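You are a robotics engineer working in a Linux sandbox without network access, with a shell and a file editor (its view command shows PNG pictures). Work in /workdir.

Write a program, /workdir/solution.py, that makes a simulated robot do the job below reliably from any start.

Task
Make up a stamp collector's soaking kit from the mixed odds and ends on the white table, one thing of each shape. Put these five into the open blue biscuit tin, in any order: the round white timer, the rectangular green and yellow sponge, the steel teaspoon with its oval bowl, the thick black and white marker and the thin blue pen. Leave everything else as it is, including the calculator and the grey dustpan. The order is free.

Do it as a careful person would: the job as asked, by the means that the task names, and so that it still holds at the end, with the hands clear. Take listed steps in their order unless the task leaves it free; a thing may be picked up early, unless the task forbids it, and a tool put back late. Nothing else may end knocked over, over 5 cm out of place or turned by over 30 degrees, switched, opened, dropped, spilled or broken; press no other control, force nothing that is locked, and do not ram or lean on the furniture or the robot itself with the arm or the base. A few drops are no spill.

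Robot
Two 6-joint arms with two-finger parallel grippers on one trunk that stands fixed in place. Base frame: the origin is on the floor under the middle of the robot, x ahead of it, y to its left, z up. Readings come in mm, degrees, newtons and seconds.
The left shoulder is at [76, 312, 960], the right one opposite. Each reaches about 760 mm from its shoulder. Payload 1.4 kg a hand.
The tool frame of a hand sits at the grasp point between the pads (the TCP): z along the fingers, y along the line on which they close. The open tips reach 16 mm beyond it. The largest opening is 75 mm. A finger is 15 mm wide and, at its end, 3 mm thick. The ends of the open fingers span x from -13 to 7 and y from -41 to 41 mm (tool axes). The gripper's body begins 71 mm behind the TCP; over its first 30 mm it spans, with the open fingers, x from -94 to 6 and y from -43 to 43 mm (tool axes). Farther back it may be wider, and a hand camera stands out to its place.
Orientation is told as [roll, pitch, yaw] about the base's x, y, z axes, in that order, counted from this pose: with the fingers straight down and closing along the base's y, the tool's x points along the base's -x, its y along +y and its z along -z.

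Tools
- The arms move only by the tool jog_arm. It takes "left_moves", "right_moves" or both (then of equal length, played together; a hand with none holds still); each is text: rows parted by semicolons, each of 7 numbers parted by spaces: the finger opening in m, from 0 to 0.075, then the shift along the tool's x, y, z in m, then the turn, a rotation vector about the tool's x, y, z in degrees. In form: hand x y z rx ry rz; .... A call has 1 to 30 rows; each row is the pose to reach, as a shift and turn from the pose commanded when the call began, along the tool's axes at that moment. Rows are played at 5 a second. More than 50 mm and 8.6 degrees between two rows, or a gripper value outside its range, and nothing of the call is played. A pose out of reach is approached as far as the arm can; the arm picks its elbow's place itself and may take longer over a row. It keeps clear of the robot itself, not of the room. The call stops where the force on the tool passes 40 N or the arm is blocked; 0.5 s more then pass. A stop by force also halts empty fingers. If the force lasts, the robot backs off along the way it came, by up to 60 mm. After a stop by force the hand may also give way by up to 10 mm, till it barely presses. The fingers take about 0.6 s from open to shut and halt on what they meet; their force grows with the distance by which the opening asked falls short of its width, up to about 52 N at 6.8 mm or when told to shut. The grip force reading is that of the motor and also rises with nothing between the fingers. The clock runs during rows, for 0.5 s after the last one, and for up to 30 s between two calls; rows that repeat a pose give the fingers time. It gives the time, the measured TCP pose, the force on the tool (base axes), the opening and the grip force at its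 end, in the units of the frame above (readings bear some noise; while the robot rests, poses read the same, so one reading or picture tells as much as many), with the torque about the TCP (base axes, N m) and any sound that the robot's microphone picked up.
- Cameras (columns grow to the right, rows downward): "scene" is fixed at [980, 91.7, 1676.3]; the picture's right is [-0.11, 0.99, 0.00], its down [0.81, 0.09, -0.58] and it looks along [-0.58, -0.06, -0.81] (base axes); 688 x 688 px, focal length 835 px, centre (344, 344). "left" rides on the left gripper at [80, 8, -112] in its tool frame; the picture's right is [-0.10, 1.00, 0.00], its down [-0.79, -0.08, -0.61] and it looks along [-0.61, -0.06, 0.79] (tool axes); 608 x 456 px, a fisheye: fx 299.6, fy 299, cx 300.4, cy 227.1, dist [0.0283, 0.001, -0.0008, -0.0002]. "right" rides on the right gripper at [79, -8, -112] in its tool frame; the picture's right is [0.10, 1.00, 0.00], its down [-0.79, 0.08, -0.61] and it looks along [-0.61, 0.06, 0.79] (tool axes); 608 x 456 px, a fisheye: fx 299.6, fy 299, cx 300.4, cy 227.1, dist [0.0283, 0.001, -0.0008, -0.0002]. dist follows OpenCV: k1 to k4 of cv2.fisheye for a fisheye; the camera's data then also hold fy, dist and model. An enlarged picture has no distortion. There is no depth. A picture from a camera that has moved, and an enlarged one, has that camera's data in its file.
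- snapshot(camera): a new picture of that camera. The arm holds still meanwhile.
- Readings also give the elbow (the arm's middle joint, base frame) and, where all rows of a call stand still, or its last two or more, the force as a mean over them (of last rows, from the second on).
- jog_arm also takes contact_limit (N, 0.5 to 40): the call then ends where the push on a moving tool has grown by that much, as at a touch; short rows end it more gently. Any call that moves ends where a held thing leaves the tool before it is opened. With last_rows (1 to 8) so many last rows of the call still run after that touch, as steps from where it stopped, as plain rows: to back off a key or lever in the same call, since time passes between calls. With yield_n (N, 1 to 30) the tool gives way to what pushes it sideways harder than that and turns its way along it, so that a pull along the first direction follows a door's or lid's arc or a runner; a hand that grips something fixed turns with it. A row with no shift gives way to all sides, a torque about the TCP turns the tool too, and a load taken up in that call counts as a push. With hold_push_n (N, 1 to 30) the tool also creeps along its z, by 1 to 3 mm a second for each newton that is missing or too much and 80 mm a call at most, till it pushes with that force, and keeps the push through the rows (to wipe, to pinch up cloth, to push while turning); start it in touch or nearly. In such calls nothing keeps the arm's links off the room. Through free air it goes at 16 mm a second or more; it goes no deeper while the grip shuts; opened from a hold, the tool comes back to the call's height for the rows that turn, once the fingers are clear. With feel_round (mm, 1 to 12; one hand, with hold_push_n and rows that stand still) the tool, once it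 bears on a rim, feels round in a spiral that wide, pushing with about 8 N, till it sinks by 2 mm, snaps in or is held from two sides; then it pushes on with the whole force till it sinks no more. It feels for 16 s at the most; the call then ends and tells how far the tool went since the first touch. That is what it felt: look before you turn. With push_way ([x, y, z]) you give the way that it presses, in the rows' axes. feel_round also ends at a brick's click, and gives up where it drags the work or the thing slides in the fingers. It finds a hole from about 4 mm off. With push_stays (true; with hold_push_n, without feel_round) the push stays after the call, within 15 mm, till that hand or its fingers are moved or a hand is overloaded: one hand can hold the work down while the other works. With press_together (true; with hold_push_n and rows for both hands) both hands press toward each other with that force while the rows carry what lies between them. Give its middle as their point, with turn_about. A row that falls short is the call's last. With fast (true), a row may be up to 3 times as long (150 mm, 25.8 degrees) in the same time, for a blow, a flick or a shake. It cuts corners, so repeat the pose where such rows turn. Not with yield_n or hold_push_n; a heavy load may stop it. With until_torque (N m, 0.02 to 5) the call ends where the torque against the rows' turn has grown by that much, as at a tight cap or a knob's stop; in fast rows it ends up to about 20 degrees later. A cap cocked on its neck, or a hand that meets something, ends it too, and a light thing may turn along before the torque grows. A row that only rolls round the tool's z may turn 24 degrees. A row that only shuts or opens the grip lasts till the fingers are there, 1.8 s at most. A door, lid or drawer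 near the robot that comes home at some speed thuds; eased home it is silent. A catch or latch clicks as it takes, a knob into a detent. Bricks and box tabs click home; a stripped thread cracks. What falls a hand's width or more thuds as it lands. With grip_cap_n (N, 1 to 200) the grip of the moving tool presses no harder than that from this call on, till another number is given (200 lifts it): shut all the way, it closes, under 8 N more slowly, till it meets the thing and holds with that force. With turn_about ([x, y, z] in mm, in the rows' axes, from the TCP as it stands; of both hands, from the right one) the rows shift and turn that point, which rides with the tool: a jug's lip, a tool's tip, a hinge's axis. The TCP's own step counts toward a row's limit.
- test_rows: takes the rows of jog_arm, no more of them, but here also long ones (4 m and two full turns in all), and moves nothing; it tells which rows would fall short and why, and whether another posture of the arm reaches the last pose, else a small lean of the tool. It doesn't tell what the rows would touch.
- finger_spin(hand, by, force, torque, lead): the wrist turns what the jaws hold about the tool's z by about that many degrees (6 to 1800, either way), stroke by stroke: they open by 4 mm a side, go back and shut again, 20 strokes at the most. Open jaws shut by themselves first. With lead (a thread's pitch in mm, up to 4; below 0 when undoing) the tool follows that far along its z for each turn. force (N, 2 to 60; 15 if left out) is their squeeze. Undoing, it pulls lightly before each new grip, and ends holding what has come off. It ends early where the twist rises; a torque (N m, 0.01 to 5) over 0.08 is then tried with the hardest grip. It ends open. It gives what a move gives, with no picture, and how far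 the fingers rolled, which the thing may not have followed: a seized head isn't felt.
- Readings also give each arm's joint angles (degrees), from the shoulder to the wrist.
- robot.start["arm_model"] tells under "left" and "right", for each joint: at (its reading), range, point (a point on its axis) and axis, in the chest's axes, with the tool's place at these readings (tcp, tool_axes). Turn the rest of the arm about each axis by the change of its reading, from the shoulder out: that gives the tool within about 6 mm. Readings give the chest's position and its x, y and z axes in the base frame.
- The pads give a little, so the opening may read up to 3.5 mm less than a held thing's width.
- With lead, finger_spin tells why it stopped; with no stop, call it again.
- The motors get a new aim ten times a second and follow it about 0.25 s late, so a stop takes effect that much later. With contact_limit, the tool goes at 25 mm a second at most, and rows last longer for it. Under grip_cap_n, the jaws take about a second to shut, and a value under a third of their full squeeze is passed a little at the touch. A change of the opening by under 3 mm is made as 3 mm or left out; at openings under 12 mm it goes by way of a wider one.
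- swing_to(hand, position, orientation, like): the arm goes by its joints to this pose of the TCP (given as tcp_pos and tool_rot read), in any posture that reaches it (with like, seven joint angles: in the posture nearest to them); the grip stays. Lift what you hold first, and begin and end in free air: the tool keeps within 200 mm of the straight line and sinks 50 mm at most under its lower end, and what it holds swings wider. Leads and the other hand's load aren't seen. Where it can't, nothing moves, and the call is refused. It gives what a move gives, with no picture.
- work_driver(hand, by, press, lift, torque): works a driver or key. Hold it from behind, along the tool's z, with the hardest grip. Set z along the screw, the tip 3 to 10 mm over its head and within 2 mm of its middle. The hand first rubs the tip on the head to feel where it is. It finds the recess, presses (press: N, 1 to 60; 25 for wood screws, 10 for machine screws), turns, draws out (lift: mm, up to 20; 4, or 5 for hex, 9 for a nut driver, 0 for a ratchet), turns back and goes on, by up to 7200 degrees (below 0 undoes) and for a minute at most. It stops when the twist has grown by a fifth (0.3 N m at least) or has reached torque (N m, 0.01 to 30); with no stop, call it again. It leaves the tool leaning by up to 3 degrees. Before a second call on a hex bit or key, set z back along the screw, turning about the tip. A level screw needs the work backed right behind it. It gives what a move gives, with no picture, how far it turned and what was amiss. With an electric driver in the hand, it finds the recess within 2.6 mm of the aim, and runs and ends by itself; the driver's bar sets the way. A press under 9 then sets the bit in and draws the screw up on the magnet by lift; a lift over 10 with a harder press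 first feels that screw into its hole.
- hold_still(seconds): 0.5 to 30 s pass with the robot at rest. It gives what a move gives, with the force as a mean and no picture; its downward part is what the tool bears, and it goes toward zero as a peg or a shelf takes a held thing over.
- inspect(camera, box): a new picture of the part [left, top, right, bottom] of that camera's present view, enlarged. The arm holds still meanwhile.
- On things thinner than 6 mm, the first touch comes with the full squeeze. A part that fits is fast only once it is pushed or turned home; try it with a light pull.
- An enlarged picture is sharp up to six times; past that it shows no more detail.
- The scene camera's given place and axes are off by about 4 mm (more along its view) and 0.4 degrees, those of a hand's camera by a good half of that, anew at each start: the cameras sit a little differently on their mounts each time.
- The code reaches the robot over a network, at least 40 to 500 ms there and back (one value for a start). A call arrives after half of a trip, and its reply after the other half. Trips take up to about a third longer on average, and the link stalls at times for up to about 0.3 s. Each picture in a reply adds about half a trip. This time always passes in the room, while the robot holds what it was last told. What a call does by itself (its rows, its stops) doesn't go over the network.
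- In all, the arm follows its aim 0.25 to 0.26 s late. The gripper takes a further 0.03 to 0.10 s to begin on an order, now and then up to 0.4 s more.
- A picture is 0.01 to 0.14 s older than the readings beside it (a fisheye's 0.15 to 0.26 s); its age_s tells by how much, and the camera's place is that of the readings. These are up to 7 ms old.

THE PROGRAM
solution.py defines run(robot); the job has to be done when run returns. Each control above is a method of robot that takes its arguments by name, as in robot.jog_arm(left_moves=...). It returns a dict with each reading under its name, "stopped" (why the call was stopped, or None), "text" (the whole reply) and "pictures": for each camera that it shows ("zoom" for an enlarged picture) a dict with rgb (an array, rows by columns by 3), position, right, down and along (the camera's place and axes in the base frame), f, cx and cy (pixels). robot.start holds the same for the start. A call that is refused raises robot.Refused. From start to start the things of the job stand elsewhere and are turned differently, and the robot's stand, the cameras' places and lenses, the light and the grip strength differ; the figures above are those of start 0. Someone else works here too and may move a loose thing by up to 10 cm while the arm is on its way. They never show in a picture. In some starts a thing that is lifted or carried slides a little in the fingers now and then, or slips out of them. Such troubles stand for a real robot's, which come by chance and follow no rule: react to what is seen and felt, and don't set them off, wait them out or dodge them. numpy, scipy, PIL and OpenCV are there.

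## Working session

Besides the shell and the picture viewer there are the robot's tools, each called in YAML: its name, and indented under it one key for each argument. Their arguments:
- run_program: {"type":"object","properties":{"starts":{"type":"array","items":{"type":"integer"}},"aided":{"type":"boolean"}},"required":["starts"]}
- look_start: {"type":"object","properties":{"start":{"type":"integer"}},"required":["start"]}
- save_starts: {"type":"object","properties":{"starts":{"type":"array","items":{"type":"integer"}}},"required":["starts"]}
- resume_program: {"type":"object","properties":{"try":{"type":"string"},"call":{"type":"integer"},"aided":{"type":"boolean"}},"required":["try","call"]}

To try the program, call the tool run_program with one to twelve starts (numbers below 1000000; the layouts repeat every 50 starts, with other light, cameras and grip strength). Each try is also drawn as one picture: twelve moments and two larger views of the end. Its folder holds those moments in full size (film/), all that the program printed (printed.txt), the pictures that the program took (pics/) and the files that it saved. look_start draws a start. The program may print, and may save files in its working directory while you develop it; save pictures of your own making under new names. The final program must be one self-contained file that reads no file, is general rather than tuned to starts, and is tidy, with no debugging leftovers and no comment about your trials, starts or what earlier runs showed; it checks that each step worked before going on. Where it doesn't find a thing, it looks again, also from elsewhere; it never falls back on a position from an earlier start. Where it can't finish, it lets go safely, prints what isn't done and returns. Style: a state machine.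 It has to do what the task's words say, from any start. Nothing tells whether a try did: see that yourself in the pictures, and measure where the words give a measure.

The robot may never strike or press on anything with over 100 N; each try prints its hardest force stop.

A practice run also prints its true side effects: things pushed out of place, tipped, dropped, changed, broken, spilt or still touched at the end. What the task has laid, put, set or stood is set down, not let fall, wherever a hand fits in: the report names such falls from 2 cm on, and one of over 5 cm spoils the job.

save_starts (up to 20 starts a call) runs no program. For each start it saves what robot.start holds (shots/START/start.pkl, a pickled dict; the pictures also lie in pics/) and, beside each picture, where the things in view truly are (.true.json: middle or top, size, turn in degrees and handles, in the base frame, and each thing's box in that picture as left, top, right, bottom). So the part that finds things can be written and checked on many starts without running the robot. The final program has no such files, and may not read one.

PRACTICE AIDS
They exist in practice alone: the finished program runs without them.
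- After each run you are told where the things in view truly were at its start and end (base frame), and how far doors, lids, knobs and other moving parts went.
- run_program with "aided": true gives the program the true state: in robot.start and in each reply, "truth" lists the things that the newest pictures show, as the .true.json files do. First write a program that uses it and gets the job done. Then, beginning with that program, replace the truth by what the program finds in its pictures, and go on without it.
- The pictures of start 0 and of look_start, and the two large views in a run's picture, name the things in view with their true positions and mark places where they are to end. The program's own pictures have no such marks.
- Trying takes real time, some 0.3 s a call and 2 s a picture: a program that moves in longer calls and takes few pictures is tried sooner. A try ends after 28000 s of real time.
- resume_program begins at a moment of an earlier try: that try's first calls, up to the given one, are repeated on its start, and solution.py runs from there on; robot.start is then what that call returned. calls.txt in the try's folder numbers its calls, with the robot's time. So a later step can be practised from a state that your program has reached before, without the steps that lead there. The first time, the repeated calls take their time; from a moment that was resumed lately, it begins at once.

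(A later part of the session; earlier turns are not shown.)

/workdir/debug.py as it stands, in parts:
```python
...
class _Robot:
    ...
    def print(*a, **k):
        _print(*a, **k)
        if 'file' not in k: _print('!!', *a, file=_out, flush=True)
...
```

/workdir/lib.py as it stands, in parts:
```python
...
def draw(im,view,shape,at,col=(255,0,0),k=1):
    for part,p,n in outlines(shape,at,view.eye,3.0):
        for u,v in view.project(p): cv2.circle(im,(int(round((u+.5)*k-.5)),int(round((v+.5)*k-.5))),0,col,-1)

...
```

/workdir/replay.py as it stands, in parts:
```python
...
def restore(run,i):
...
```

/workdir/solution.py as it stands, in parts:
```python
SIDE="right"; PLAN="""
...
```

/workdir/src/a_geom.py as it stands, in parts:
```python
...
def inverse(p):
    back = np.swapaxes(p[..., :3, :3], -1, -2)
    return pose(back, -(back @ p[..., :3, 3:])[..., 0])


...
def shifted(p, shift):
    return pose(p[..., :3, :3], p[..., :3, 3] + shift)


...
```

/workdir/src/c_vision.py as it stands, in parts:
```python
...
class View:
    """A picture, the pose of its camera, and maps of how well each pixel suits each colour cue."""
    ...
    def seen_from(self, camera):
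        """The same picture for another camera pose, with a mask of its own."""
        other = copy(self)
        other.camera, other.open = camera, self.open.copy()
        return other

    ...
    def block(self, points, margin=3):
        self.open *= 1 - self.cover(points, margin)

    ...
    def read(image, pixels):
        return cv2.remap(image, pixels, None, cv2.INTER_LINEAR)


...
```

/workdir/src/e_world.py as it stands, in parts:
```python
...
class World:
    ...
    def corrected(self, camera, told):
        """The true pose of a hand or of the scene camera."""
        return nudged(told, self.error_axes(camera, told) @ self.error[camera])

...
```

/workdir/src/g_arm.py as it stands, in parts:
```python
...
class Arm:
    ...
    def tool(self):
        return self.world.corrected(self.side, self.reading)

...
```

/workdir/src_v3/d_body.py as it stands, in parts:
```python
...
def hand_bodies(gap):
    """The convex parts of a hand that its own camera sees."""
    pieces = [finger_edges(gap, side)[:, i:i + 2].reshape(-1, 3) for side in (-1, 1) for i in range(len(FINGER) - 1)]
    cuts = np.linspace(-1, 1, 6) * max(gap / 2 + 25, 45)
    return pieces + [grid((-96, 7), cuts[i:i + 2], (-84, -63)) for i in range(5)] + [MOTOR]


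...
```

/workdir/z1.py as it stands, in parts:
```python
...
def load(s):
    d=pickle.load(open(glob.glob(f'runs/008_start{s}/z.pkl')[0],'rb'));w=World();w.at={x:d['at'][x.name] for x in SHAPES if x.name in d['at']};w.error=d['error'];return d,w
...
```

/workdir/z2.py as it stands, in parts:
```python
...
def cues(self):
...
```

```bash
cd /workdir && cat src/f_plan.py; cat exp_cling.py; cat debug.py; cat build.sh; cat replay.py
```

```text
# ---------------------------------------------------------------- planning grips and places

@dataclass(frozen=True)
class Handling:
    width: float     # where it is gripped
    gaps: tuple      # the finger gaps between which it is held
    openings: tuple  # of the fingers as they come down around it, the usual one first
    force: float     # of the squeeze, in N
    offsets: tuple   # grip points along its length
    height: float    # of its long axis
    tips: float      # how high above its bottom the fingertips stay
    bank: float      # how far the hand may well lean along its closing line
    edge: float      # how far aside of its long axis it touches the ground when it leans
    spot: tuple      # its place in the tin, away from the shoulder and to the left

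    @property
    def release(self):
        return min(self.width + 13, FULL_OPENING)


FLAT_SPONGE = Handling(62, (20, 68), (75,), 7, (-26, 0, 26), 16, 7, 12, 31, (0, 28))
HANDLING = {
    PEN: Handling(10, (3, 16), (34, 22), 30, (-32, -12, 0, 12, 32), 5, 0, 24, 0, (0, -26)),
    MARKER: Handling(17, (9, 24), (38, 28, 22), 30, (-36, -18, -1, 39), 8.5, 0, 28, 0, (0, -40)),  # not on the cap's edge
    SPOON: Handling(5, (1.2, 12), (34, 20), 30, (-26, -2), 8, 0, 12, 8, (0, -50)),
    SPONGE: FLAT_SPONGE,
    SPONGE_UPSIDE_DOWN: FLAT_SPONGE,
    SPONGE_ON_EDGE: Handling(30, (8, 36), (60, 46), 7, (-26, 0, 26), 42, 30, 12, 15, (0, 58)),
    TIMER: Handling(62, (52, 68), (75,), 30, (0,), 15, 6, 4, 31, (2, 28)),
    TIMER_ON_SIDE: Handling(62, (52, 68), (75,), 30, (-14,), 31, 18, 16, 0, (2, 28)),
}
HIGHEST_FALL = 44.0
PITCHES = (4, 10, 16, 22, 28, 34, 40, 46)

# tool: the hand's pose. held: the thing's pose in tool axes once it is gripped.
Grip = namedtuple("Grip", "cost side tool held opening")
# at: where the thing comes to rest. fall: how far above that it is let go.
Place = namedtuple("Place", "cost tool at fall")
Move = namedtuple("Move", "grip to_tin")


def solid_pieces(shape):
    """Convex pieces of a thing that a hand or a carried thing could meet."""
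    if shape is TIN:
        ring = lathe((TIN_RADIUS + 1, 85))
        return [np.array(pair) for pair in zip(ring, np.roll(ring, 1, axis=0))]
    if shape is PAN:
        wall = wire(np.array([(-153, 121, 3), (10, 121, 45), (61, 121, 45)]), 20.0)
        walls = [wall[i:i + 2] * (1, side, 1) for side in (-1, 1) for i in range(len(wall) - 1)]
        return walls + [mirrored((58, 121, 46), (62, 121, 46)), PAN.parts[1].points]
    if shape is FUNNEL:
        return [lathe((66, 145))]
    if shape is PEN:
        return [rod(5, (-71, 2), (-58, 5), (71, 5))]
    return [part.points for part in shape.parts]


def underside(shape):
    """Points all over the bottom of a thing."""
    length, width, _ = shape.size
    if not shape.period:
        return lathe((width / 2, 0), (width / 3, 0), (width / 6, 0))[::3]
    if shape is SPOON:
        return np.vstack([grid(np.linspace(-70, 20, 12), (-3, 3), (0,)), lathe((14, 2), stretch=1.62, at=46)[::4]])
    return grid(np.linspace(-length / 2, length / 2, 14), np.linspace(-width / 2, width / 2, 2 + width // 12), (0,))


class Relief:
    """The height of everything known around a point."""

    def __init__(self, world, centre, reach, cell, without=None):
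        self.corner, self.cell = np.asarray(centre[:2]) - reach, cell
        self.grown = {0: np.zeros((int(2 * reach / cell),) * 2, np.float32)}
        pieces = [apply(at, piece) for thing, at in world.at.items() if thing is not without
                  for piece in solid_pieces(world.form[thing])]
        for piece in sorted(pieces, key=lambda piece: piece[:, 2].max()):
            cv2.fillConvexPoly(self.grown[0], cv2.convexHull(self.cells(piece)[:, ::-1].copy()), piece[:, 2].max())

    def cells(self, points):
        return np.round((points[..., :2] - self.corner) / self.cell).astype(np.int32)

    def heights(self, points, margin):
        """The height of the highest thing within a margin of each point."""
        if margin not in self.grown:
            self.grown[margin] = cv2.dilate(self.grown[0], disc(round(margin / self.cell)))
        cells = np.clip(self.cells(points), 0, len(self.grown[0]) - 1)
        return self.grown[margin][cells[..., 0], cells[..., 1]]

    def lift(self, points, margin):
        """How far each cloud of points has to rise to pass over everything with a margin."""
        return (self.heights(points, margin) - points[..., 2]).max(-1)


def reach_cost(slack_left):
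    return np.where(slack_left < 0, np.inf, 4 * ramp(slack_left, 26, 0) ** 2)


def held_pose(shape, flip, pitch, offset):
    """Where a thing lies in a hand that grips it at a pitch, facing along it or (flipped) against it."""
    handling = HANDLING[shape]
    rotation = turn("ZY", np.stack(np.broadcast_arrays(flip, -np.asarray(pitch)), -1)) @ FINGERS_DOWN
    position = np.multiply.outer(offset, (1.0, 0, 0)) - rotation @ PAD
    position[..., 2] = handling.tips - (rotation @ fingertips(0).T)[..., 2, :].min(-1)
    return inverse(pose(rotation, position))


def banked(shape, banks):
    """Rolls of a thing about its long axis."""
    axis = shifted(np.eye(4), HANDLING[shape].height * UP)
    return axis @ pose(turn("x", banks), np.zeros(3)) @ inverse(axis)


def grips(world, side, thing):
    """The ways in which a hand can grip a thing, the best first."""
    at, form = world.at[thing], world.form[thing]
    handling = HANDLING[form]
    steps = 1.6 * handling.bank // 4
    spins = (yaw_of(at),) if form.period else bearing(side, at[:3, 3]) + np.arange(-80, 100, 10)
    spin, flip, pitch, offset, bank = grid(spins, (0, 180), PITCHES, handling.offsets, 4 * np.arange(-steps, steps + 1)).T
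    held = held_pose(form, flip, pitch, offset)
    base = np.maximum(world.floor(at[:3, 3]), at[2, 3] - 3)
    leaning = flat_pose(*at[:2, 3], base, spin) @ banked(form, bank)
    tool = leaning @ inverse(held)
    rise = base + handling.tips - apply(tool, fingertips(handling.width))[..., 2].min(-1)
    tool = shifted(tool, leaning[:, :3, 2] * (rise / leaning[:, 2, 2])[:, None])

    cost = reach_cost(world.slack(side, tool)) + 3 * (bank / max(handling.bank, 12)) ** 2 + (offset / 28) ** 2
    cost += ((pitch - 16) / 30) ** 2 + (posture(side, tool)[:, 5] / 110) ** 2
    usable = np.flatnonzero(np.isfinite(cost))
    relief, found = Relief(world, at[:3, 3], 280.0, 1.0, without=thing), []
    for opening in handling.openings:
        points = apply(tool[usable], hand_points(opening))
        total = cost[usable] + (handling.openings[0] - opening) / 6
        for margin, price in ((0, np.inf), (2, 4.0), (4, 3.0), (7, 1.5), (12, 0.7)):
            total += np.where(relief.lift(points, margin) > 1 - margin / 2, price, 0.0)
        found += [Grip(c, side, tool[i], held[i], opening) for c, i in zip(total, usable) if np.isfinite(c)]
    return sorted(found, key=lambda grip: grip.cost)


def best_place(world, side, shape, held, poses, banks, cost, relief, opening):
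    """Picks among level poses of a thing on a floor, with the hand's banks and the costs so far, and lifts it clear."""
    below = apply(poses, underside(shape))
    floor = poses[0, 2, 3]
    support = np.maximum(relief.heights(below, 0), floor)
    rest = (support - below[..., 2]).max(-1)
    lift = np.maximum(rest, relief.lift(below, 4))
    uneven = (support < support.max(-1, keepdims=True) - 4).mean(-1)
    cost = cost + rest / 25 + uneven * (30 if shape is TIMER else 2) + 1.2 * (relief.lift(below, 9) > lift + 20)
    settled = np.percentile(support, 30, axis=-1) - floor
    settled *= shape.size[1] > 40  # narrow things may roll off what is below them
    lift += HANDLING[shape].edge * abs(np.sin(np.radians(banks)))
    tool = shifted(poses, lift[:, None] * UP) @ banked(shape, banks) @ inverse(held)
    above = shifted(tool, (80 - lift[:, None]) * UP)
    cost += reach_cost(np.minimum(world.slack(side, tool), world.slack(side, above) + 10))
    chosen = np.argsort(cost + (lift - settled) / 8)[:4000]
    poses, tool, cost, lift, settled = (values[chosen] for values in (poses, tool, cost, lift, settled))

    points = apply(tool, hand_points(opening))
    extra = np.maximum(np.maximum(relief.lift(points, 5), floor - 2 - points[..., 2].min(-1)), 0)
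    fall = lift + extra - settled
    cost += fall / 10 + np.maximum(fall - 12, 0) / 2 + 1.5 * (relief.lift(points, 10) > extra + 10)
    cost[fall > HIGHEST_FALL] = np.inf
    i = np.argmin(cost)
    return Place(cost[i], shifted(tool[i], extra[i] * UP), shifted(poses[i], settled[i] * UP), fall[i])


def facing(held):
    """The turn about z from a held thing's length to the way that the hand points."""
    return yaw_of(inverse(held) @ pose(FINGERS_DOWN, np.zeros(3)))


def place_in_tin(world, side, shape, held, relief):
    handling, centre = HANDLING[shape], world.at[TIN][:3, 3]
    tin = flat_pose(*centre[:2], TABLE + TIN_FLOOR, bearing(side, centre))
    steps = np.arange(-66, 67, 4)
    x, y, swing, lean = grid(steps, steps, (-40, -24, -12, 0, 12, 24, 40), (0, 0.4, 0.7, 1)).T
    poses = flat_pose(x, y, 0.0, swing - facing(held))
    outward = -np.sign(np.sum(poses[:, :2, 1] * poses[:, :2, 3], axis=1))
    banks = -outward * lean * handling.bank
    inside = np.linalg.norm(apply(poses, underside(shape))[..., :2], axis=-1).max(-1) < TIN_RADIUS - 4
    cost = np.hypot(x - handling.spot[0], y - handling.spot[1]) / (10 if shape.period else 30)
    cost += abs(swing) / (16 if shape.period else 60) + 0.8 * lean
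    return best_place(world, side, shape, held, tin @ poses[inside], banks[inside], cost[inside], relief, handling.release)


def place_for_relay(world, side, shape, held, relief):
    """A place on the bare table from which the right hand can take a thing on to the tin."""
    centre = world.at[TIN][:3, 3]
    x, y, heading = grid(np.arange(320, 600, 12), np.arange(-320, 120, 14), np.arange(-180, 180, 12)).T
    poses = flat_pose(x, y, TABLE, heading)
    bare = cv2.distanceTransform(np.pad(world.bare[1:-1, 1:-1], 1).astype(np.uint8), cv2.DIST_L2, 3) * MAP_CELL
    cells = np.round((apply(poses, underside(shape)[::3])[..., :2] - WORK_AREA[0]) / MAP_CELL).astype(int)
    room = bare[np.clip(cells[..., 0], 0, len(bare) - 1), np.clip(cells[..., 1], 0, bare.shape[1] - 1)].min(-1)
    poses, room = poses[room > 10], room[room > 10]
    if not len(poses):
        return Place(np.inf, None, None, 0.0)
    pitch = np.clip((np.linalg.norm(centre[:2] - SHOULDERS["right"][:2]) - 440) / 4.5, 16, 42)
    onward = []
    for flip in (0, 180):
        tool = poses @ inverse(held_pose(shape, flip, pitch, 0.0))
        crowded = relief.lift(apply(tool, hand_points(FULL_OPENING)[::4]), 14) > 0
        onward.append(reach_cost(world.slack("right", tool) - 10) + (posture("right", tool)[:, 5] / 70) ** 2 + 6 * crowded)
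    cost = np.min(onward, axis=0) + 5 * ramp(room, 50, 10) ** 2 + (posture(side, poses @ inverse(held))[:, 5] / 110) ** 2
    cost += 2.5 * (shape is MARKER) * poses[:, 1, 0] ** 2  # lying along the table's near edge, it could roll over it
    return best_place(world, side, shape, held, poses, np.zeros(len(poses)), cost, relief, FULL_OPENING)


def plan_place(world, side, thing, held, to_tin):
    reach, cell, planner = (280.0, 1.0, place_in_tin) if to_tin else (460.0, 2.0, place_for_relay)
    return planner(world, side, world.form[thing], held, Relief(world, world.at[TIN][:3, 3], reach, cell, without=thing))


def plan_move(world, thing, tin_allowed, relay_allowed):
    """The grip to use next, and whether it takes the thing to the tin or only to a relay place."""
    options = {side: grips(world, side, thing) for side in SHOULDERS}
    best, best_cost, tried = None, np.inf, set()
    for grip in options["right"] if tin_allowed else ():
        kind = np.round(grip.held[[0, 0, 2], [2, 3, 3]] if world.form[thing].period else abs(grip.held[0, 2:3]), 2)
        if tuple(kind) not in tried and grip.cost < best_cost:
            tried.add(tuple(kind))
            cost = grip.cost + plan_place(world, "right", thing, grip.held, True).cost
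            if cost < best_cost:
                best, best_cost = Move(grip, True), cost
    best_cost = best.grip.cost - 3 if best else np.inf
    for grip in options["left"][:4] + options["right"][:3] if relay_allowed else ():
        if grip.cost < best_cost:
            cost = grip.cost + plan_place(world, grip.side, thing, grip.held, False).cost / 4
            if cost < best_cost:
                best, best_cost = Move(grip, False), cost
    return best
import numpy as np, cv2
from scipy.spatial.transform import Rotation
def run(robot):
    ims = []; st = {}
    def where(tag):
        r = robot.snapshot(camera=SIDE); h = robot.hold_still(seconds=0.5)
        im = np.clip(255 * (r["pictures"][SIDE]["rgb"][30:330, 130:470] / 255.) ** .65, 0, 255).astype("u1").copy(); cv2.putText(im, tag, (4, 20), 0, .6, (255, 0, 0), 2); ims.append(im)
        print(tag, h["time_s"], h[SIDE + "_tcp_pos"], h[SIDE + "_finger_gap"], h[SIDE + "_force"], [t.get("centre") for t in r["truth"] if t["name"] == "sponge"])
        st["R"] = Rotation.from_euler("xyz", h[SIDE + "_tool_rot"], degrees=True).as_matrix() @ np.diag([-1., 1, -1])
    def up(d, o, n=None):
        n = n or int(abs(d) / 8) + 2; u = st["R"].T @ [0, 0, d / 1000 / n]
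        rows(";".join("%.4f %.4f %.4f %.4f 0 0 0" % (o / 1000, *(k * u)) for k in range(1, n + 1)))
    def rows(t, **k):
        r = robot.jog_arm(**{SIDE + "_moves": t}, **k)
        if r["stopped"]: print("STOP", r["stopped"][:80])
        if "heard" in r["text"]: print("heard")
    def fingers(o, **k): rows("%.4f 0 0 0 0 0 0;%.4f 0 0 0 0 0 0" % (o / 1000, o / 1000), **k)
    where("start")
    exec(PLAN, dict(up=up, where=where, rows=rows, fingers=fingers, robot=robot))
    while len(ims) % 4: ims.append(ims[0] * 0)
    cv2.imwrite("x.png", np.vstack([np.hstack(ims[i:i + 4]) for i in range(0, len(ims), 4)])[..., ::-1])


# ================= development wrapper (not part of the final program)
import time as _time, traceback as _tb, pickle as _pk
np.set_printoptions(suppress=True, linewidth=200, precision=1)
_out = None; _job = None; _truth = {}; _n = [0]; _shots = []
def _log(*a): print(*a, file=_out, flush=True)
_NAMES={'biscuit tin':TIN,'kitchen timer':TIMER,'sponge':SPONGE,'marker pen':MARKER,'pen':PEN,'teaspoon':SPOON}
class _Robot:
    def __init__(s, r): s.r = r; s.start = r.start; s.Refused = r.Refused
    def __getattr__(s, name):
        def call(**kw):
            rep = getattr(s.r, name)(**kw); _n[0] += 1
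            for t in rep.get('truth') or []:
                if t['name'] in _NAMES and 'centre' in t: _truth[_NAMES[t['name']]] = t
            s.last = rep
            if rep.get('stopped'): _log('   STOP', rep['stopped'], '|', rep['text'][:400].replace('\n',' '))
            elif 'sound' in rep.get('text','') or 'heard' in rep.get('text',''): _log('   SOUND', [l for l in rep['text'].split('\n') if 'sound' in l or 'heard' in l])
            return rep
        return call
def _wrap(cls, name, after=None, before=None):
    f = getattr(cls, name)
    def g(self, *a, **k):
        m = before(self, *a, **k) if before else None
        r = f(self, *a, **k)
        if after: after(self, r, m, *a, **k)
        return r
    setattr(cls, name, g)
for _s in State:
    if _s is not State.DONE:
        _wrap(Job, _s.name.lower(), before=lambda j, _s=_s: _log(f'[{_n[0]}] {_s.name} {j.thing.name if j.thing else ""}'))
def _desc(side, tool): return 'xyz %s post %s slack %.0f' % (tool[:3,3].round(), posture(side, tool)[3:].round(), _job.world.slack(side, tool))
_wrap(Job, 'choose', after=lambda j, r, m: _log('   grip', j.thing.name, j.chosen_grip.side, 'cost %.1f' % j.chosen_grip.cost, j.goals[0].name, _desc(j.arm.side, j.chosen_grip.tool), 'bank %.0f open %.0f' % (np.degrees(np.arcsin(j.chosen_grip.tool[2,1])), j.chosen_grip.opening)) if r is State.APPROACH else None)
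def _after_carry(j, r, m):
    if r is State.SET_DOWN:
        c=j.world.at[TIN][:3,3]; q=apply(inverse(flat_pose(*c[:2],754,bearing('right',c))),j.place.at[None,:3,3])[0]
        _log('   place cost %.1f fall %.0f' % (j.place.cost, j.place.fall), q.round() if j.goals[0] is Goal.TIN else j.goals[0].name, _desc(j.arm.side, j.place.tool))
_wrap(Job, 'carry', after=_after_carry)
_steps = []
def _after_lower(a, r, m, goal, over):
    d = twist_between(goal, a.tool)
    _log('   lower', ' '.join(_steps), '-> left %.1f' % r, 'lat(tool)', goal[:3,:3].T @ np.r_[d[3:5],0], 'rot', goal[:3,:3].T @ d[:3], 'F', a.robot.last.get(a.side+'_force'))
_wrap(Arm, 'lower', after=_after_lower, before=lambda a, *r: _steps.clear())
_wrap(Arm, 'glide', before=lambda a, tool, *r: a.tool[2,3], after=lambda a, r, m, tool, *x: _steps.append('%.0f/%.0f' % (m - a.tool[2,3], m - tool[2,3])))
_wrap(Arm, 'set_fingers', after=lambda a, r, m, o, **k: _log('   fingers', o, '->', a.gap, 'force', a.robot.last.get(a.side+'_finger_force'), 'moved', twist_between(m, a.tool)[3:]), before=lambda a, *r, **k: a.tool)
_fits = []
_fit0 = fit
def fit(view, shape, guess, spread):
    s = _fit0(view, shape, guess, spread); _fits.append((shape, s.match, s.shown)); return s
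def _after_load(a, r, m, view):
    _log('   held', twist_between(m, a.held), 'match %.2f shown %.2f' % max((f[1:] for f in _fits), key=lambda f: f[0]*min(f[1],.7)), 'n', len(_fits), 'gap', a.gap)
_wrap(Arm, 'find_load', before=lambda a, v: (_fits.clear(), a.held.copy())[1], after=_after_load)
def _before_obs(w, shot, wanted=(), inside=()):
    _fits.clear()
    arm = _job.arms.get(shot.camera) if _job else None
    _shots.append(dict(camera=shot.camera, picture=shot.view.picture, told=shot.told, mount=shot.mount, open=shot.view.open > .5, wanted=[s.name for s in wanted], inside=[s.name for s in inside],
        at={k.name: v.copy() for k, v in w.at.items()}, error={k: v.copy() for k, v in w.error.items()}, cov=w.covariance.copy(), bare=w.bare.copy(),
        form={k.name: ((k,) + OTHER_FORMS.get(k, ())).index(v) for k, v in w.form.items()}, touched=[k.name for k in w.touched], load=arm.load.name if arm and arm.load else None, held=arm.held if arm else None, gap=arm.gap if arm else None, truth={k.name: v for k, v in _truth.items()}))
def _after_obs(w, seen, m, shot, wanted=(), inside=()):
    best = {}
    for s, mt, sh in _fits: best[s] = max(best.get(s, (0, 0)), (mt, sh), key=lambda f: f[0]*min(f[1],.7))
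    _log('   look#%d' % (len(_shots)-1), shot.camera, ' '.join(('+' if s in [w.form[x] for x in seen] else '-') + s.name[:4] + ('' if s in SHAPES else '*') + '%.2f/%.1f' % b for s, b in best.items()), 'err', w.error[shot.camera], 'TRUE tin %s' % _truth[TIN]['centre'] if TIN in _truth else '')
    v = w.view_of(shot); im = v.picture['rgb'].copy(); im[v.open < .5] //= 2
    arm = _job.arms.get(shot.camera)
    todo = [(w.form[s], at, (0,255,0) if s in seen else (255,0,0)) for s, at in w.at.items()] + ([(arm.load, arm.tool @ arm.held, (255,255,0))] if arm and arm.load else [])
    for s, at, col in todo:
        for o in outlines(s, at, v.eye, 3.0):
            for x, y in np.clip(v.project(o.points), -9, 2000): cv2.circle(im, (int(round(x)), int(round(y))), 0, col, -1)
    cv2.putText(im, str(len(_shots)-1), (4, 20), 0, .7, (255,255,0), 2)
    cv2.imwrite('look%03d.jpg' % (len(_shots)-1), im[..., ::-1], [1, 92])
_wrap(World, 'relocate', before=lambda w, shot, shape, form, g: _log('   reloc', shape.name + ('' if form is shape else ' FORM%s' % (form.size,)), g.pose[:3,3].round(), 'was', w.at[shape][:3,3].round() if shape in w.at else None, '%.2f/%.1f' % (g.match, g.shown), 'zoom' if 'model' not in shot.view.picture and shot.view.picture['f'] != _job.robot.start['pictures']['scene']['f'] else ''))
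_wrap(World, 'observe', before=_before_obs, after=_after_obs)
_print = print
def run(robot):
    global _out, _job, print
    _out = open('out.txt', 'w'); _truth.clear(); _shots.clear(); _n[0] = 0; t0 = _time.process_time()
    def print(*a, **k):
        _print(*a, **k)
        if 'file' not in k: _print('!!', *a, file=_out, flush=True)
    _job = None
    try:
        _job = Job(_Robot(robot)); _job.run()
    except Exception:
        print(_tb.format_exc()[-1200:])
    _log('cpu %.0f s, calls %d' % (_time.process_time() - t0, _n[0]))
    _pk.dump(_shots, open('shots.pkl', 'wb'))
#!/bin/bash
cd /workdir; cat src/[a-z]_*.py > solution.py
[ "$1" = final ] || cat debug.py >> solution.py
python3 -c "import ast;ast.parse(open('solution.py').read())"
from lib import *
BY={s.name:s for s in SHAPES}
def restore(run,i):
    s=pickle.load(open(f'runs/{run}/shots.pkl','rb'))[i] if isinstance(run,str) else run[i]
    w=World();w.at={BY[k]:v.copy() for k,v in s['at'].items()};w.error={k:v.copy() for k,v in s['error'].items()};w.covariance=s['cov'].copy();w.bare=s['bare'].copy()
    for k,i in s.get('form',{}).items(): w.form[BY[k]]=((BY[k],)+OTHER_FORMS.get(BY[k],()))[i]
    w.touched={BY[k] for k in s.get('touched',())}
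    v=View(s['picture'])
    if s['camera']!='scene': v=v.seen_from(s['mount']);v.open=s['open'].astype('f4')
    return w,Shot(s['camera'],v,s['told'],s['mount'],None),s
```

```bash
cd /workdir && sed -n 155,175p runs/020_start109/calls.txt | cut -c1-220; sed -n 108,125p runs/020_start105/calls.txt | cut -c1-220; cat runs/022_start109/printed.txt | cut -c1-250 | head -30
```

```text
155 238.1 s jog_arm
156 239.3 s jog_arm
157 240.6 s jog_arm
158 241.8 s jog_arm
159 243.0 s jog_arm
160 244.0 s jog_arm
161 245.1 s jog_arm
162 246.3 s jog_arm
163 247.5 s jog_arm
164 248.9 s jog_arm
165 250.9 s jog_arm
166 252.9 s jog_arm
167 255.3 s jog_arm
168 255.6 s snapshot
169 256.7 s snapshot
170 265.9 s jog_arm
171 270.9 s jog_arm
172 271.2 s snapshot
173 274.5 s jog_arm
174 275.7 s jog_arm
175 276.9 s jog_arm
108 176.9 s snapshot
109 178.7 s jog_arm
110 179.9 s jog_arm
111 181.0 s jog_arm
112 182.0 s jog_arm
113 183.1 s jog_arm
114 184.2 s jog_arm
115 185.2 s jog_arm
116 186.7 s jog_arm
117 188.8 s jog_arm
118 189.8 s jog_arm
119 191.1 s jog_arm
120 191.5 s snapshot
121 196.0 s jog_arm
122 197.5 s jog_arm
123 197.8 s snapshot
124 199.3 s inspect
125 200.0 s inspect
start 250.7 [644.0, -58.2, 807.3] 43.1 [4.6, 1.6, 0.1] [[649.0, -53.0, 787.0]]
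20 254.3 [640.1, -59.7, 813.8] 43.1 [-0.9, -0.3, -1.6] [[648.0, -53.0, 787.0]]
35 257.5 [639.0, -59.6, 827.9] 43.1 [1.6, 1.2, -1.6] [[648.0, -52.0, 787.0]]
50 260.7 [638.9, -59.9, 841.5] 43.1 [2.1, 1.1, -2.0] [[646.0, -53.0, 790.0]]
65 263.9 [639.0, -59.8, 855.6] 43.1 [1.0, 0.5, -1.7] [[645.0, -53.0, 804.0]]
80 267.1 [639.5, -59.6, 871.2] 43.1 [0.9, 0.2, -1.9] [[646.0, -53.0, 819.0]]
95 270.2 [638.6, -60.2, 886.8] 43.1 [-1.3, -0.3, -3.0] [[642.0, -52.0, 834.0]]
110 273.4 [641.0, -59.5, 911.9] 43.1 [-4.0, -1.3, -1.4] [[646.0, -52.0, 860.0]]
```

```bash
cd /workdir && (echo 'SIDE="right"; PLAN="""up(40,43);where("up40");up(25,43);where("up65");fingers(75);where("open");up(-45,75);where("down45");up(-15,75);where("down60");up(40,75);where("up40");up(30,75);where("up70")"""'; cat exp_cling.py) > solution.py
```

```text
(no output)
```

resume_program:
  try: "020_start109"
  call: 164
  aided: true

```text
start 109: the program ran to its end; ended at 276 s after 23 calls; force stops 0; side effects: none; picture: runs/023_start109/film.png
truly, at the start (base frame, mm): kitchen timer middle [608.0, 230.0, 771.0], turned -90.0 degrees; biscuit tin top [668.0, -100.0, 754.0], turned -90.0 degrees; sponge middle [591.0, 125.0, 770.0]; marker pen middle [668.0, 170.0, 763.0], turned -90.0 degrees; teaspoon middle [519.0, -69.0, 757.0], turned 99.0 degrees; pen middle [526.0, -354.0, 755.0], turned 115.0 degrees
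truly, at the end (base frame, mm): kitchen timer middle [610.0, 230.0, 771.0], turned -90.0 degrees; biscuit tin top [667.0, -98.0, 754.0], turned -89.0 degrees; sponge middle [641.0, -42.0, 787.0]; marker pen middle [670.0, 170.0, 763.0], turned -90.0 degrees; teaspoon middle [682.0, -136.0, 761.0], turned 19.0 degrees; pen middle [670.0, -118.0, 760.0], turned -163.0 degrees; biscuit tin middle [667.0, -98.0, 792.0], turned -89.0 degrees; sticky notes middle [820.0, -150.0, 755.0], turned -90.0 degrees; dustpan middle [688.0, 170.0, 782.0], turned -180.0 degrees; funnel middle [727.0, -320.0, 856.0], turned -90.0 degrees; glass jar middle [727.0, -324.0, 806.0], turned -95.0 degrees; calculator middle [898.0, 0.0, 760.0], turned -90.0 degrees; dial middle [610.0, 230.0, 802.0], turned to 0.0 degrees (shut 0.0, open 355.0); bowl middle [852.0, -335.0, 779.0], turned -90.0 degrees
truly, parts that move: dial turns from 0 (shut) to 355 (open) degrees: 0 at the start, 0 to 0 on the way, 0 at the end
start 250.7 [644.0, -58.2, 807.3] 43.1 [4.6, 1.6, 0.1] [[649.0, -53.0, 787.0]]
up40 254.6 [639.5, -60.3, 833.7] 43.1 [-1.4, -0.4, -1.8] [[648.0, -51.0, 787.0]]
up65 258.2 [638.9, -60.1, 856.4] 43.1 [-0.3, 0.0, -1.7] [[647.0, -53.0, 805.0]]
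open 261.4 [639.4, -60.1, 858.3] 75.0 [6.5, 2.0, -0.9] [[643.0, -39.0, 809.0]]
down45 265.4 [644.7, -57.7, 834.1] 75.0 [0.7, 0.4, 1.9] [[643.0, -42.0, 787.0]]
down60 268.6 [647.4, -56.5, 825.0] 75.0 [1.2, 0.8, 2.4] [[643.0, -42.0, 787.0]]
up40 272.6 [641.2, -59.0, 837.4] 75.0 [0.1, 0.1, -2.1] [[641.0, -42.0, 787.0]]
up70 276.2 [641.3, -60.3, 867.1] 75.0 [-0.5, 0.0, -2.6] [[641.0, -42.0, 787.0]]
```

```bash
cd /workdir && (echo 'SIDE="left"; PLAN="""up(25,75);where("up25");up(25,75);where("up50");up(25,75);where("up75");up(-45,75);where("down45");up(-15,75);where("down60");up(-12,75);where("down72");up(40,75);where("up40");up(30,75);where("up70")"""'; cat exp_cling.py) > solution.py
```

```text
(no output)
```

resume_program:
  try: "020_start105"
  call: 116
  aided: true

```text
start 105: the program ran to its end; ended at 219 s after 26 calls; force stops 0; side effects: none; picture: runs/024_start105/film.png
truly, at the start (base frame, mm): kitchen timer middle [590.0, 186.0, 771.0], turned -90.0 degrees; biscuit tin top [683.0, -128.0, 754.0], turned 94.0 degrees; sponge middle [573.0, 81.0, 770.0]; marker pen middle [650.0, 126.0, 763.0], turned -90.0 degrees; teaspoon middle [463.0, -66.0, 757.0], turned 7.0 degrees; pen middle [528.0, -442.0, 755.0], turned 101.0 degrees
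truly, at the end (base frame, mm): kitchen timer middle [590.0, 186.0, 771.0], turned -90.0 degrees; biscuit tin top [683.0, -126.0, 754.0], turned 94.0 degrees; sponge middle [573.0, 81.0, 770.0]; marker pen middle [650.0, 126.0, 763.0], turned -90.0 degrees; teaspoon middle [463.0, -66.0, 757.0], turned 7.0 degrees; pen middle [686.0, -153.0, 758.0], turned -164.0 degrees; dustpan middle [668.0, 126.0, 782.0], turned 180.0 degrees; dial middle [590.0, 186.0, 802.0], turned to 0.0 degrees (shut 0.0, open 355.0); biscuit tin middle [683.0, -126.0, 792.0], turned 94.0 degrees; bowl middle [775.0, 320.0, 779.0], turned -90.0 degrees; calculator middle [880.0, -44.0, 760.0], turned -90.0 degrees; sticky notes middle [870.0, -150.0, 755.0], turned -90.0 degrees
truly, parts that move: dial turns from 0 (shut) to 355 (open) degrees: 0 at the start, 0 to 0 on the way, 0 at the end
start 188.6 [571.6, 86.5, 779.0] 74.8 [-7.3, 1.7, 1.7] [[573.0, 81.0, 770.0]]
up25 192.3 [567.9, 87.5, 790.6] 74.8 [2.7, -0.4, -0.5] [[573.0, 81.0, 770.0]]
up50 196.2 [566.1, 88.2, 810.3] 74.8 [-1.5, 0.6, -1.9] [[574.0, 82.0, 781.0]]
up75 200.0 [569.0, 87.6, 840.6] 74.8 [-2.4, 1.3, -0.9] [[577.0, 81.0, 811.0]]
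down45 204.2 [569.2, 87.7, 801.4] 74.8 [1.2, 0.0, -0.3] [[577.0, 81.0, 774.0]]
down60 207.6 [571.3, 86.5, 792.8] 74.8 [-1.9, -0.1, 0.6] [[577.0, 80.0, 770.0]]
down72 210.9 [571.6, 86.0, 781.3] 74.8 [-2.0, -0.2, 1.8] [[577.0, 80.0, 770.0]]
up40 215.1 [567.6, 88.1, 802.9] 74.8 [1.3, -1.0, -1.1] [[573.0, 80.0, 770.0]]
up70 218.8 [568.3, 87.9, 835.7] 74.8 [-1.3, -0.2, -1.7] [[573.0, 81.0, 770.0]]
```

```bash
cd /workdir && python3 - <<'E'
s=open('exp_cling.py').read()
s=s.replace("ims = []; st = {}","ims = []; st = {}; keep = []")
s=s.replace("        print(tag,","        keep.append((tag, r['pictures'][SIDE], h[SIDE + '_finger_gap'], [t.get('centre') for t in r['truth'] if t['name'] == 'sponge']))\n        print(tag,")
s=s.replace("    while len(ims) % 4","    import pickle; pickle.dump(keep, open('keep.pkl', 'wb'))\n    while len(ims) % 4")
open('exp_cling.py','w').write(s)
E
(echo 'SIDE="right"; PLAN="""up(40,43);where("up40");up(25,43);where("up65");up(-45,43);where("down45");up(-20,43);where("down65");up(-10,43);where("down75");up(40,43);where("up40");up(30,43);where("up70");up(15,43);where("up85")"""'; cat exp_cling.py) > solution.py; cat lib.py
```

```text
import glob,pickle,json,time,sys
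for f in sorted(glob.glob('/workdir/src/[a-z]_*.py')): exec(compile(open(f).read(),f,'exec'))
np.set_printoptions(suppress=True,linewidth=200,precision=1)
NAMES={'biscuit tin':TIN,'kitchen timer':TIMER,'sponge':SPONGE,'marker pen':MARKER,'pen':PEN,'teaspoon':SPOON,'dustpan':PAN,'funnel':FUNNEL}
def truth_poses(things):
    T={}
    for t in things:
        s=NAMES.get(t['name'])
        if s is None: continue
        c=t.get('centre',t.get('top'))
        if s is SPONGE:
            k=np.array(t['corners']); e=k[1]-k[0]
            if np.linalg.norm(e)<75: e=k[2]-k[1]
            T[s]=flat_pose(c[0],c[1],t['top_z']-32,np.degrees(np.arctan2(e[1],e[0])))
        elif s is PAN:
            y=t['yaw']+180; T[s]=flat_pose(c[0]-18*np.cos(np.radians(y)),c[1]-18*np.sin(np.radians(y)),750,y)
        elif s in (TIN,FUNNEL): T[s]=flat_pose(c[0],c[1],750,0)
        else: T[s]=flat_pose(c[0],c[1],{MARKER:c[2]-10,TIMER:c[2]-17}.get(s,t['foot_top_z'][0]),t['yaw'])@pose(np.eye(3),[0,1.2 if s in(MARKER,PEN) else 0,0])
    return T
def start_truth(s):
    th=[]
    for c in ['left','right','scene']: th+=json.load(open(f'/workdir/shots/{s}/pics/000_{c}.true.json'))['things']
    T=truth_poses(th)
    if PAN not in T: T[PAN]=flat_pose(T[MARKER][0,3]-1.2,T[MARKER][1,3],750,0)
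    return T
def draw(im,view,shape,at,col=(255,0,0),k=1):
    for part,p,n in outlines(shape,at,view.eye,3.0):
        for u,v in view.project(p): cv2.circle(im,(int(round((u+.5)*k-.5)),int(round((v+.5)*k-.5))),0,col,-1)

def read_pose(reply, side):
    return pose(turn("xyz", reply[f"{side}_tool_rot"]) @ FINGERS_DOWN, reply[f"{side}_tcp_pos"])
def hand_shot0(st,h,pic=None,off=None):
    v=View(pic or st['pictures'][h]);rd=read_pose(st,h);m=inverse(rd)@v.camera;g=st[h+'_finger_gap']
    if off is None: off=finger_offset(v.seen_from(m),g)
    m=shifted(m,-off);v=v.seen_from(m)
    for b in hand_bodies(g): v.block(b)
    return Shot(h,v,rd,m,None)
def scene_shot(p):
    v=View(p);return Shot('scene',v,v.camera,np.eye(4),None)
def body(s,at): return s.points(at)
```

resume_program:
  try: "020_start109"
  call: 164
  aided: true

```text
start 109: the program ran to its end; ended at 280 s after 26 calls; force stops 0; side effects: none; picture: runs/025_start109/film.png
truly, at the start (base frame, mm): kitchen timer middle [608.0, 230.0, 771.0], turned -90.0 degrees; biscuit tin top [668.0, -100.0, 754.0], turned -90.0 degrees; sponge middle [591.0, 125.0, 770.0]; marker pen middle [668.0, 170.0, 763.0], turned -90.0 degrees; teaspoon middle [519.0, -69.0, 757.0], turned 99.0 degrees; pen middle [526.0, -354.0, 755.0], turned 115.0 degrees
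truly, at the end (base frame, mm): kitchen timer middle [610.0, 230.0, 771.0], turned -90.0 degrees; biscuit tin top [667.0, -99.0, 754.0], turned -89.0 degrees; sponge middle [655.0, -49.0, 787.0]; marker pen middle [670.0, 170.0, 763.0], turned -90.0 degrees; teaspoon middle [683.0, -137.0, 761.0], turned 19.0 degrees; pen middle [670.0, -119.0, 760.0], turned -163.0 degrees; biscuit tin middle [667.0, -99.0, 792.0], turned -89.0 degrees; sticky notes middle [820.0, -150.0, 755.0], turned -90.0 degrees; dustpan middle [688.0, 170.0, 782.0], turned -180.0 degrees; funnel middle [727.0, -320.0, 856.0], turned -90.0 degrees; glass jar middle [727.0, -324.0, 806.0], turned -95.0 degrees; calculator middle [898.0, 0.0, 760.0], turned -90.0 degrees; dial middle [610.0, 230.0, 802.0], turned to 0.0 degrees (shut 0.0, open 355.0); bowl middle [852.0, -335.0, 779.0], turned -90.0 degrees
truly, parts that move: dial turns from 0 (shut) to 355 (open) degrees: 0 at the start, 0 to 0 on the way, 0 at the end
start 250.7 [644.0, -58.2, 807.3] 43.1 [4.6, 1.6, 0.1] [[649.0, -53.0, 787.0]]
up40 254.6 [639.5, -60.3, 833.7] 43.1 [-1.4, -0.4, -1.8] [[648.0, -51.0, 787.0]]
up65 258.2 [638.9, -60.1, 856.4] 43.1 [-0.3, 0.0, -1.7] [[647.0, -53.0, 805.0]]
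down45 262.2 [645.1, -58.6, 835.5] 43.1 [0.6, -0.1, 1.8] [[655.0, -49.0, 787.0]]
down65 265.5 [648.5, -56.9, 820.7] 43.1 [-0.8, -0.4, 2.2] [[656.0, -50.0, 786.0]]
down75 268.7 [645.7, -57.2, 806.5] 43.1 [0.3, -0.2, 2.3] [[656.0, -51.0, 787.0]]
up40 272.7 [640.1, -59.4, 821.7] 43.1 [-0.3, -0.4, -1.8] [[655.0, -50.0, 787.0]]
up70 276.3 [640.4, -60.4, 850.6] 43.1 [-0.9, 1.1, -2.0] [[655.0, -49.0, 787.0]]
up85 279.4 [642.1, -59.4, 872.1] 43.1 [4.1, 1.3, -0.8] [[655.0, -49.0, 787.0]]
```

```bash
cd /workdir && (echo 'SIDE="left"; PLAN="""up(40,75);where("up40");up(15,75);where("up55");up(10,75);where("up65");up(-45,75);where("down45");up(-15,75);where("down60");up(-12,75);where("down72");up(40,75);where("up40");up(20,75);where("up60");up(10,75);where("up70")"""'; cat exp_cling.py) > solution.py
```

```text
(no output)
```

resume_program:
  try: "020_start105"
  call: 116
  aided: true

```text
start 105: the program ran to its end; ended at 222 s after 29 calls; force stops 0; side effects: none; picture: runs/026_start105/film.png
truly, at the start (base frame, mm): kitchen timer middle [590.0, 186.0, 771.0], turned -90.0 degrees; biscuit tin top [683.0, -128.0, 754.0], turned 94.0 degrees; sponge middle [573.0, 81.0, 770.0]; marker pen middle [650.0, 126.0, 763.0], turned -90.0 degrees; teaspoon middle [463.0, -66.0, 757.0], turned 7.0 degrees; pen middle [528.0, -442.0, 755.0], turned 101.0 degrees
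truly, at the end (base frame, mm): kitchen timer middle [590.0, 186.0, 771.0], turned -90.0 degrees; biscuit tin top [683.0, -126.0, 754.0], turned 94.0 degrees; sponge middle [571.0, 83.0, 771.0]; marker pen middle [650.0, 126.0, 763.0], turned -90.0 degrees; teaspoon middle [463.0, -66.0, 757.0], turned 7.0 degrees; pen middle [686.0, -153.0, 758.0], turned -164.0 degrees; dustpan middle [668.0, 126.0, 782.0], turned 180.0 degrees; dial middle [590.0, 186.0, 802.0], turned to 0.0 degrees (shut 0.0, open 355.0); biscuit tin middle [683.0, -126.0, 792.0], turned 94.0 degrees; bowl middle [775.0, 320.0, 779.0], turned -90.0 degrees; calculator middle [880.0, -44.0, 760.0], turned -90.0 degrees; sticky notes middle [870.0, -150.0, 755.0], turned -90.0 degrees
truly, parts that move: dial turns from 0 (shut) to 355 (open) degrees: 0 at the start, 0 to 0 on the way, 0 at the end
start 188.6 [571.6, 86.5, 779.0] 74.8 [-7.3, 1.7, 1.7] [[573.0, 81.0, 770.0]]
up40 192.8 [566.7, 88.4, 798.6] 74.8 [-1.2, -0.3, -1.2] [[571.0, 82.0, 771.0]]
up55 196.1 [566.3, 87.7, 812.8] 74.8 [2.1, -0.4, -1.9] [[571.0, 82.0, 771.0]]
up65 199.6 [566.4, 88.4, 823.5] 74.8 [0.0, 0.5, -2.0] [[571.0, 82.0, 771.0]]
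down45 203.8 [572.4, 86.3, 797.8] 74.8 [-0.4, -0.6, 1.9] [[571.0, 82.0, 771.0]]
down60 207.2 [572.3, 86.1, 782.5] 74.8 [0.0, -0.4, 1.7] [[571.0, 82.0, 771.0]]
down72 210.6 [571.5, 85.9, 778.8] 74.8 [4.7, -0.1, 4.8] [[571.0, 82.0, 771.0]]
up40 214.7 [566.8, 87.8, 791.3] 74.8 [0.2, -0.6, -1.9] [[571.0, 82.0, 771.0]]
up60 218.2 [566.1, 88.4, 809.4] 74.8 [1.1, 0.5, -0.7] [[571.0, 83.0, 771.0]]
up70 221.6 [566.6, 88.3, 821.5] 74.8 [-1.5, 0.6, -2.1] [[571.0, 83.0, 771.0]]
```

```bash
cd /workdir && (echo 'SIDE="left"; PLAN="""up(25,75);where("up25");up(25,75);where("up50");up(8,75);where("up58");up(8,75);where("up66")"""'; cat exp_cling.py) > solution.py
```

```text
(no output)
```

resume_program:
  try: "020_start105"
  call: 116
  aided: true

```text
start 105: the program ran to its end; ended at 203 s after 14 calls; force stops 0; side effects: sponge is still touched; picture: runs/027_start105/film.png
truly, at the start (base frame, mm): kitchen timer middle [590.0, 186.0, 771.0], turned -90.0 degrees; biscuit tin top [683.0, -128.0, 754.0], turned 94.0 degrees; sponge middle [573.0, 81.0, 770.0]; marker pen middle [650.0, 126.0, 763.0], turned -90.0 degrees; teaspoon middle [463.0, -66.0, 757.0], turned 7.0 degrees; pen middle [528.0, -442.0, 755.0], turned 101.0 degrees
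truly, at the end (base frame, mm): kitchen timer middle [590.0, 186.0, 771.0], turned -90.0 degrees; biscuit tin top [683.0, -126.0, 754.0], turned 94.0 degrees; sponge middle [576.0, 81.0, 799.0]; marker pen middle [650.0, 126.0, 763.0], turned -90.0 degrees; teaspoon middle [463.0, -66.0, 757.0], turned 7.0 degrees; pen middle [686.0, -153.0, 758.0], turned -164.0 degrees; dustpan middle [668.0, 126.0, 782.0], turned 180.0 degrees; dial middle [590.0, 186.0, 802.0], turned to 0.0 degrees (shut 0.0, open 355.0); biscuit tin middle [683.0, -126.0, 792.0], turned 94.0 degrees; bowl middle [775.0, 320.0, 779.0], turned -90.0 degrees; calculator middle [880.0, -44.0, 760.0], turned -90.0 degrees; sticky notes middle [870.0, -150.0, 755.0], turned -90.0 degrees
truly, parts that move: dial turns from 0 (shut) to 355 (open) degrees: 0 at the start, 0 to 0 on the way, 0 at the end
start 188.6 [571.6, 86.5, 779.0] 74.8 [-7.3, 1.7, 1.7] [[573.0, 81.0, 770.0]]
up25 192.4 [567.9, 87.5, 790.6] 74.8 [2.7, -0.4, -0.5] [[573.0, 81.0, 770.0]]
up50 196.1 [566.9, 88.3, 810.2] 74.8 [-0.5, 0.3, -2.8] [[575.0, 80.0, 778.0]]
up58 199.6 [565.2, 88.7, 815.0] 74.8 [2.3, -0.1, -2.5] [[573.0, 82.0, 785.0]]
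up66 202.9 [567.8, 88.2, 829.1] 74.8 [-2.7, 0.6, -2.1] [[575.0, 81.0, 799.0]]
```

```bash
cd /workdir && cat > t_snag.py <<'E'
from replay import *
def test(run, look, keep, side):
    S=pickle.load(open(f'runs/{run}/shots.pkl','rb')); w,shot,s=restore(S,look)
    form=w.form[SPONGE]; held=s['held']; mount=s['mount']
    told_mount=inverse(s['told'])@View(s['picture']).camera
    K=pickle.load(open(f'runs/{keep}/keep.pkl','rb'))
    low=None; ims=[]
    for tag,pic,gap,tr in K:
        v=View(pic); tool=w.corrected(side,v.camera@inverse(told_mount)); v=v.seen_from(mount)
        for b in hand_bodies(gap): v.block(b)
        if low is None: low=tool
        risen=tool[2,3]-low[2,3]
        t0=time.time()
        gs=[shifted(held,-sl*tool[2,:3]+np.array([0,sd*(gap-HANDLING[form].width)/2,0])) for sl in np.arange(0,max(risen,0)+8,8) for sd in (-1,1)]
        fs=[fit(v,form,g,np.array([4,4,4,6,6,6.])) for g in gs]
        b=max(fs,key=lambda f:f.merit)
        lifted=(tool@b.pose)[2,3]-(low@held)[2,3]
        print(tag,'risen %.0f'%risen,'lifted %.1f'%lifted,'match %.2f/%.2f'%(b.match,b.shown),'true',tr[0][2]-K[0][3][0][2],'%.2fs'%(time.time()-t0), [('%.2f:%.0f'%(f.merit,(tool@f.pose)[2,3]-(low@held)[2,3])) for f in sorted(fs,key=lambda f:-f.merit)[:8]])
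test('020_start109',23,'025_start109','right')
test('020_start105',20,'026_start105','left')
test('020_start105',20,'027_start105','left')
E
python3 t_snag.py
```

```text
start risen 0 lifted -0.9 match 0.00/0.89 true 0.0 0.02s ['0.00:-1', '0.00:1']
up40 risen 26 lifted -0.3 match 0.21/0.96 true 0.0 0.12s ['0.15:-0', '0.15:-0', '0.14:0', '0.14:0', '0.07:6', '0.07:5', '0.05:27', '0.05:16']
up65 risen 49 lifted 19.4 match 0.47/0.92 true 18.0 0.19s ['0.33:19', '0.33:19', '0.33:19', '0.32:19', '0.32:19', '0.32:19', '0.32:47', '0.28:20']
down45 risen 28 lifted -0.6 match 0.22/0.98 true 0.0 0.12s ['0.15:-1', '0.15:-1', '0.15:-1', '0.15:-1', '0.12:29', '0.08:3', '0.06:12', '0.05:28']
down65 risen 14 lifted 0.5 match 0.07/0.89 true -1.0 0.07s ['0.05:1', '0.05:-1', '0.05:3', '0.04:-0', '0.04:-2', '0.04:3']
down75 risen -1 lifted -1.6 match 0.00/0.89 true 0.0 0.02s ['0.00:-2', '0.00:0']
up40 risen 14 lifted 0.1 match 0.14/0.91 true 0.0 0.07s ['0.09:0', '0.09:1', '0.09:1', '0.07:8', '0.07:7', '0.05:3']
up70 risen 43 lifted 41.9 match 0.46/0.79 true 0.0 0.17s ['0.32:42', '0.32:45', '0.32:46', '0.31:2', '0.31:2', '0.31:2', '0.31:2', '0.31:1']
up85 risen 65 lifted 2.1 match 0.63/0.99 true 0.0 0.24s ['0.44:2', '0.44:2', '0.44:3', '0.44:3', '0.43:2', '0.43:2', '0.42:1', '0.32:3']
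start risen 0 lifted 3.3 match 0.25/0.89 true 0.0 0.03s ['0.18:3', '0.13:5']
up40 risen 19 lifted 6.9 match 0.69/0.95 true 1.0 0.10s ['0.49:7', '0.48:7', '0.48:7', '0.48:7', '0.48:7', '0.48:7', '0.48:7', '0.48:7']
up55 risen 33 lifted 6.8 match 0.83/1.00 true 1.0 0.14s ['0.58:7', '0.58:7', '0.58:7', '0.58:7', '0.58:7', '0.58:7', '0.58:7', '0.58:7']
up65 risen 44 lifted 6.9 match 0.90/1.00 true 1.0 0.16s ['0.63:7', '0.63:7', '0.63:7', '0.63:7', '0.63:7', '0.63:7', '0.63:7', '0.63:7']
down45 risen 19 lifted 5.7 match 0.68/0.95 true 1.0 0.09s ['0.47:6', '0.47:6', '0.47:6', '0.47:6', '0.47:6', '0.47:6', '0.47:6', '0.46:6']
down60 risen 4 lifted 6.1 match 0.28/0.87 true 1.0 0.04s ['0.20:6', '0.20:6', '0.18:5', '0.17:5']
down72 risen -0 lifted 3.4 match 0.22/0.88 true 1.0 0.02s ['0.15:3', '0.11:5']
up40 risen 12 lifted 6.2 match 0.51/0.94 true 1.0 0.07s ['0.36:6', '0.34:6', '0.34:6', '0.33:6', '0.33:6', '0.16:5']
up60 risen 30 lifted 7.2 match 0.80/0.99 true 1.0 0.11s ['0.56:7', '0.56:7', '0.56:7', '0.56:7', '0.56:7', '0.56:7', '0.55:7', '0.55:7']
up70 risen 42 lifted 6.8 match 0.88/1.00 true 1.0 0.15s ['0.61:7', '0.61:7', '0.61:7', '0.61:7', '0.61:7', '0.61:7', '0.61:7', '0.61:7']
start risen 0 lifted 3.5 match 0.26/0.90 true 0.0 0.02s ['0.18:3', '0.13:5']
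up25 risen 11 lifted 5.6 match 0.52/0.92 true 0.0 0.07s ['0.37:6', '0.37:5', '0.36:6', '0.36:6', '0.36:6', '0.36:6']
up50 risen 31 lifted 13.3 match 0.81/0.92 true 8.0 0.15s ['0.57:13', '0.57:13', '0.57:13', '0.57:13', '0.57:13', '0.57:14', '0.57:13', '0.57:13']
up58 risen 36 lifted 20.1 match 0.91/0.95 true 15.0 0.18s ['0.64:20', '0.64:21', '0.64:20', '0.64:20', '0.64:20', '0.64:20', '0.64:20', '0.64:20']
up66 risen 50 lifted 34.5 match 0.92/0.95 true 29.0 0.22s ['0.64:35', '0.64:35', '0.64:35', '0.64:35', '0.64:35', '0.64:35', '0.64:35', '0.64:35']
```

```bash
cd /workdir && cat >> t_snag.py <<'E'
def show(run, look, keep, side, tags):
    S=pickle.load(open(f'runs/{run}/shots.pkl','rb')); w,shot,s=restore(S,look)
    form=w.form[SPONGE]; held=s['held']; mount=s['mount']
    told_mount=inverse(s['told'])@View(s['picture']).camera
    K=pickle.load(open(f'runs/{keep}/keep.pkl','rb')); low=None; ims=[]
    for i,(tag,pic,gap,tr) in enumerate(K):
        v=View(pic); tool=w.corrected(side,v.camera@inverse(told_mount)); v=v.seen_from(mount)
        for b in hand_bodies(gap): v.block(b)
        if low is None: low=tool
        if i not in tags: continue
        risen=tool[2,3]-low[2,3]
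        gs=[shifted(held,-sl*tool[2,:3]+np.array([0,sd*(gap-HANDLING[form].width)/2,0])) for sl in np.arange(0,max(risen,0)+8,8) for sd in (-1,1)]
        b=max([fit(v,form,g,np.array([4,4,4,6,6,6.])) for g in gs],key=lambda f:f.merit)
        im=pic['rgb'].copy(); im[v.open<.5]//=2; draw(im,v,form,b.pose)
        c=np.dstack([v.cues['yellow'][0],v.cues['green'][0],v.cues['yellow'][0]*0]);
        ims.append(np.vstack([im[30:380,110:490],(c*255).astype('u1')[30:380,110:490]]))
    return ims
ims=show('020_start109',23,'025_start109','right',(0,2,7))+show('020_start105',20,'027_start105','left',(0,))
cv2.imwrite('pics/m.png',np.hstack(ims)[...,::-1])
E
python3 t_snag.py >/dev/null
```

```text
(no output)
```

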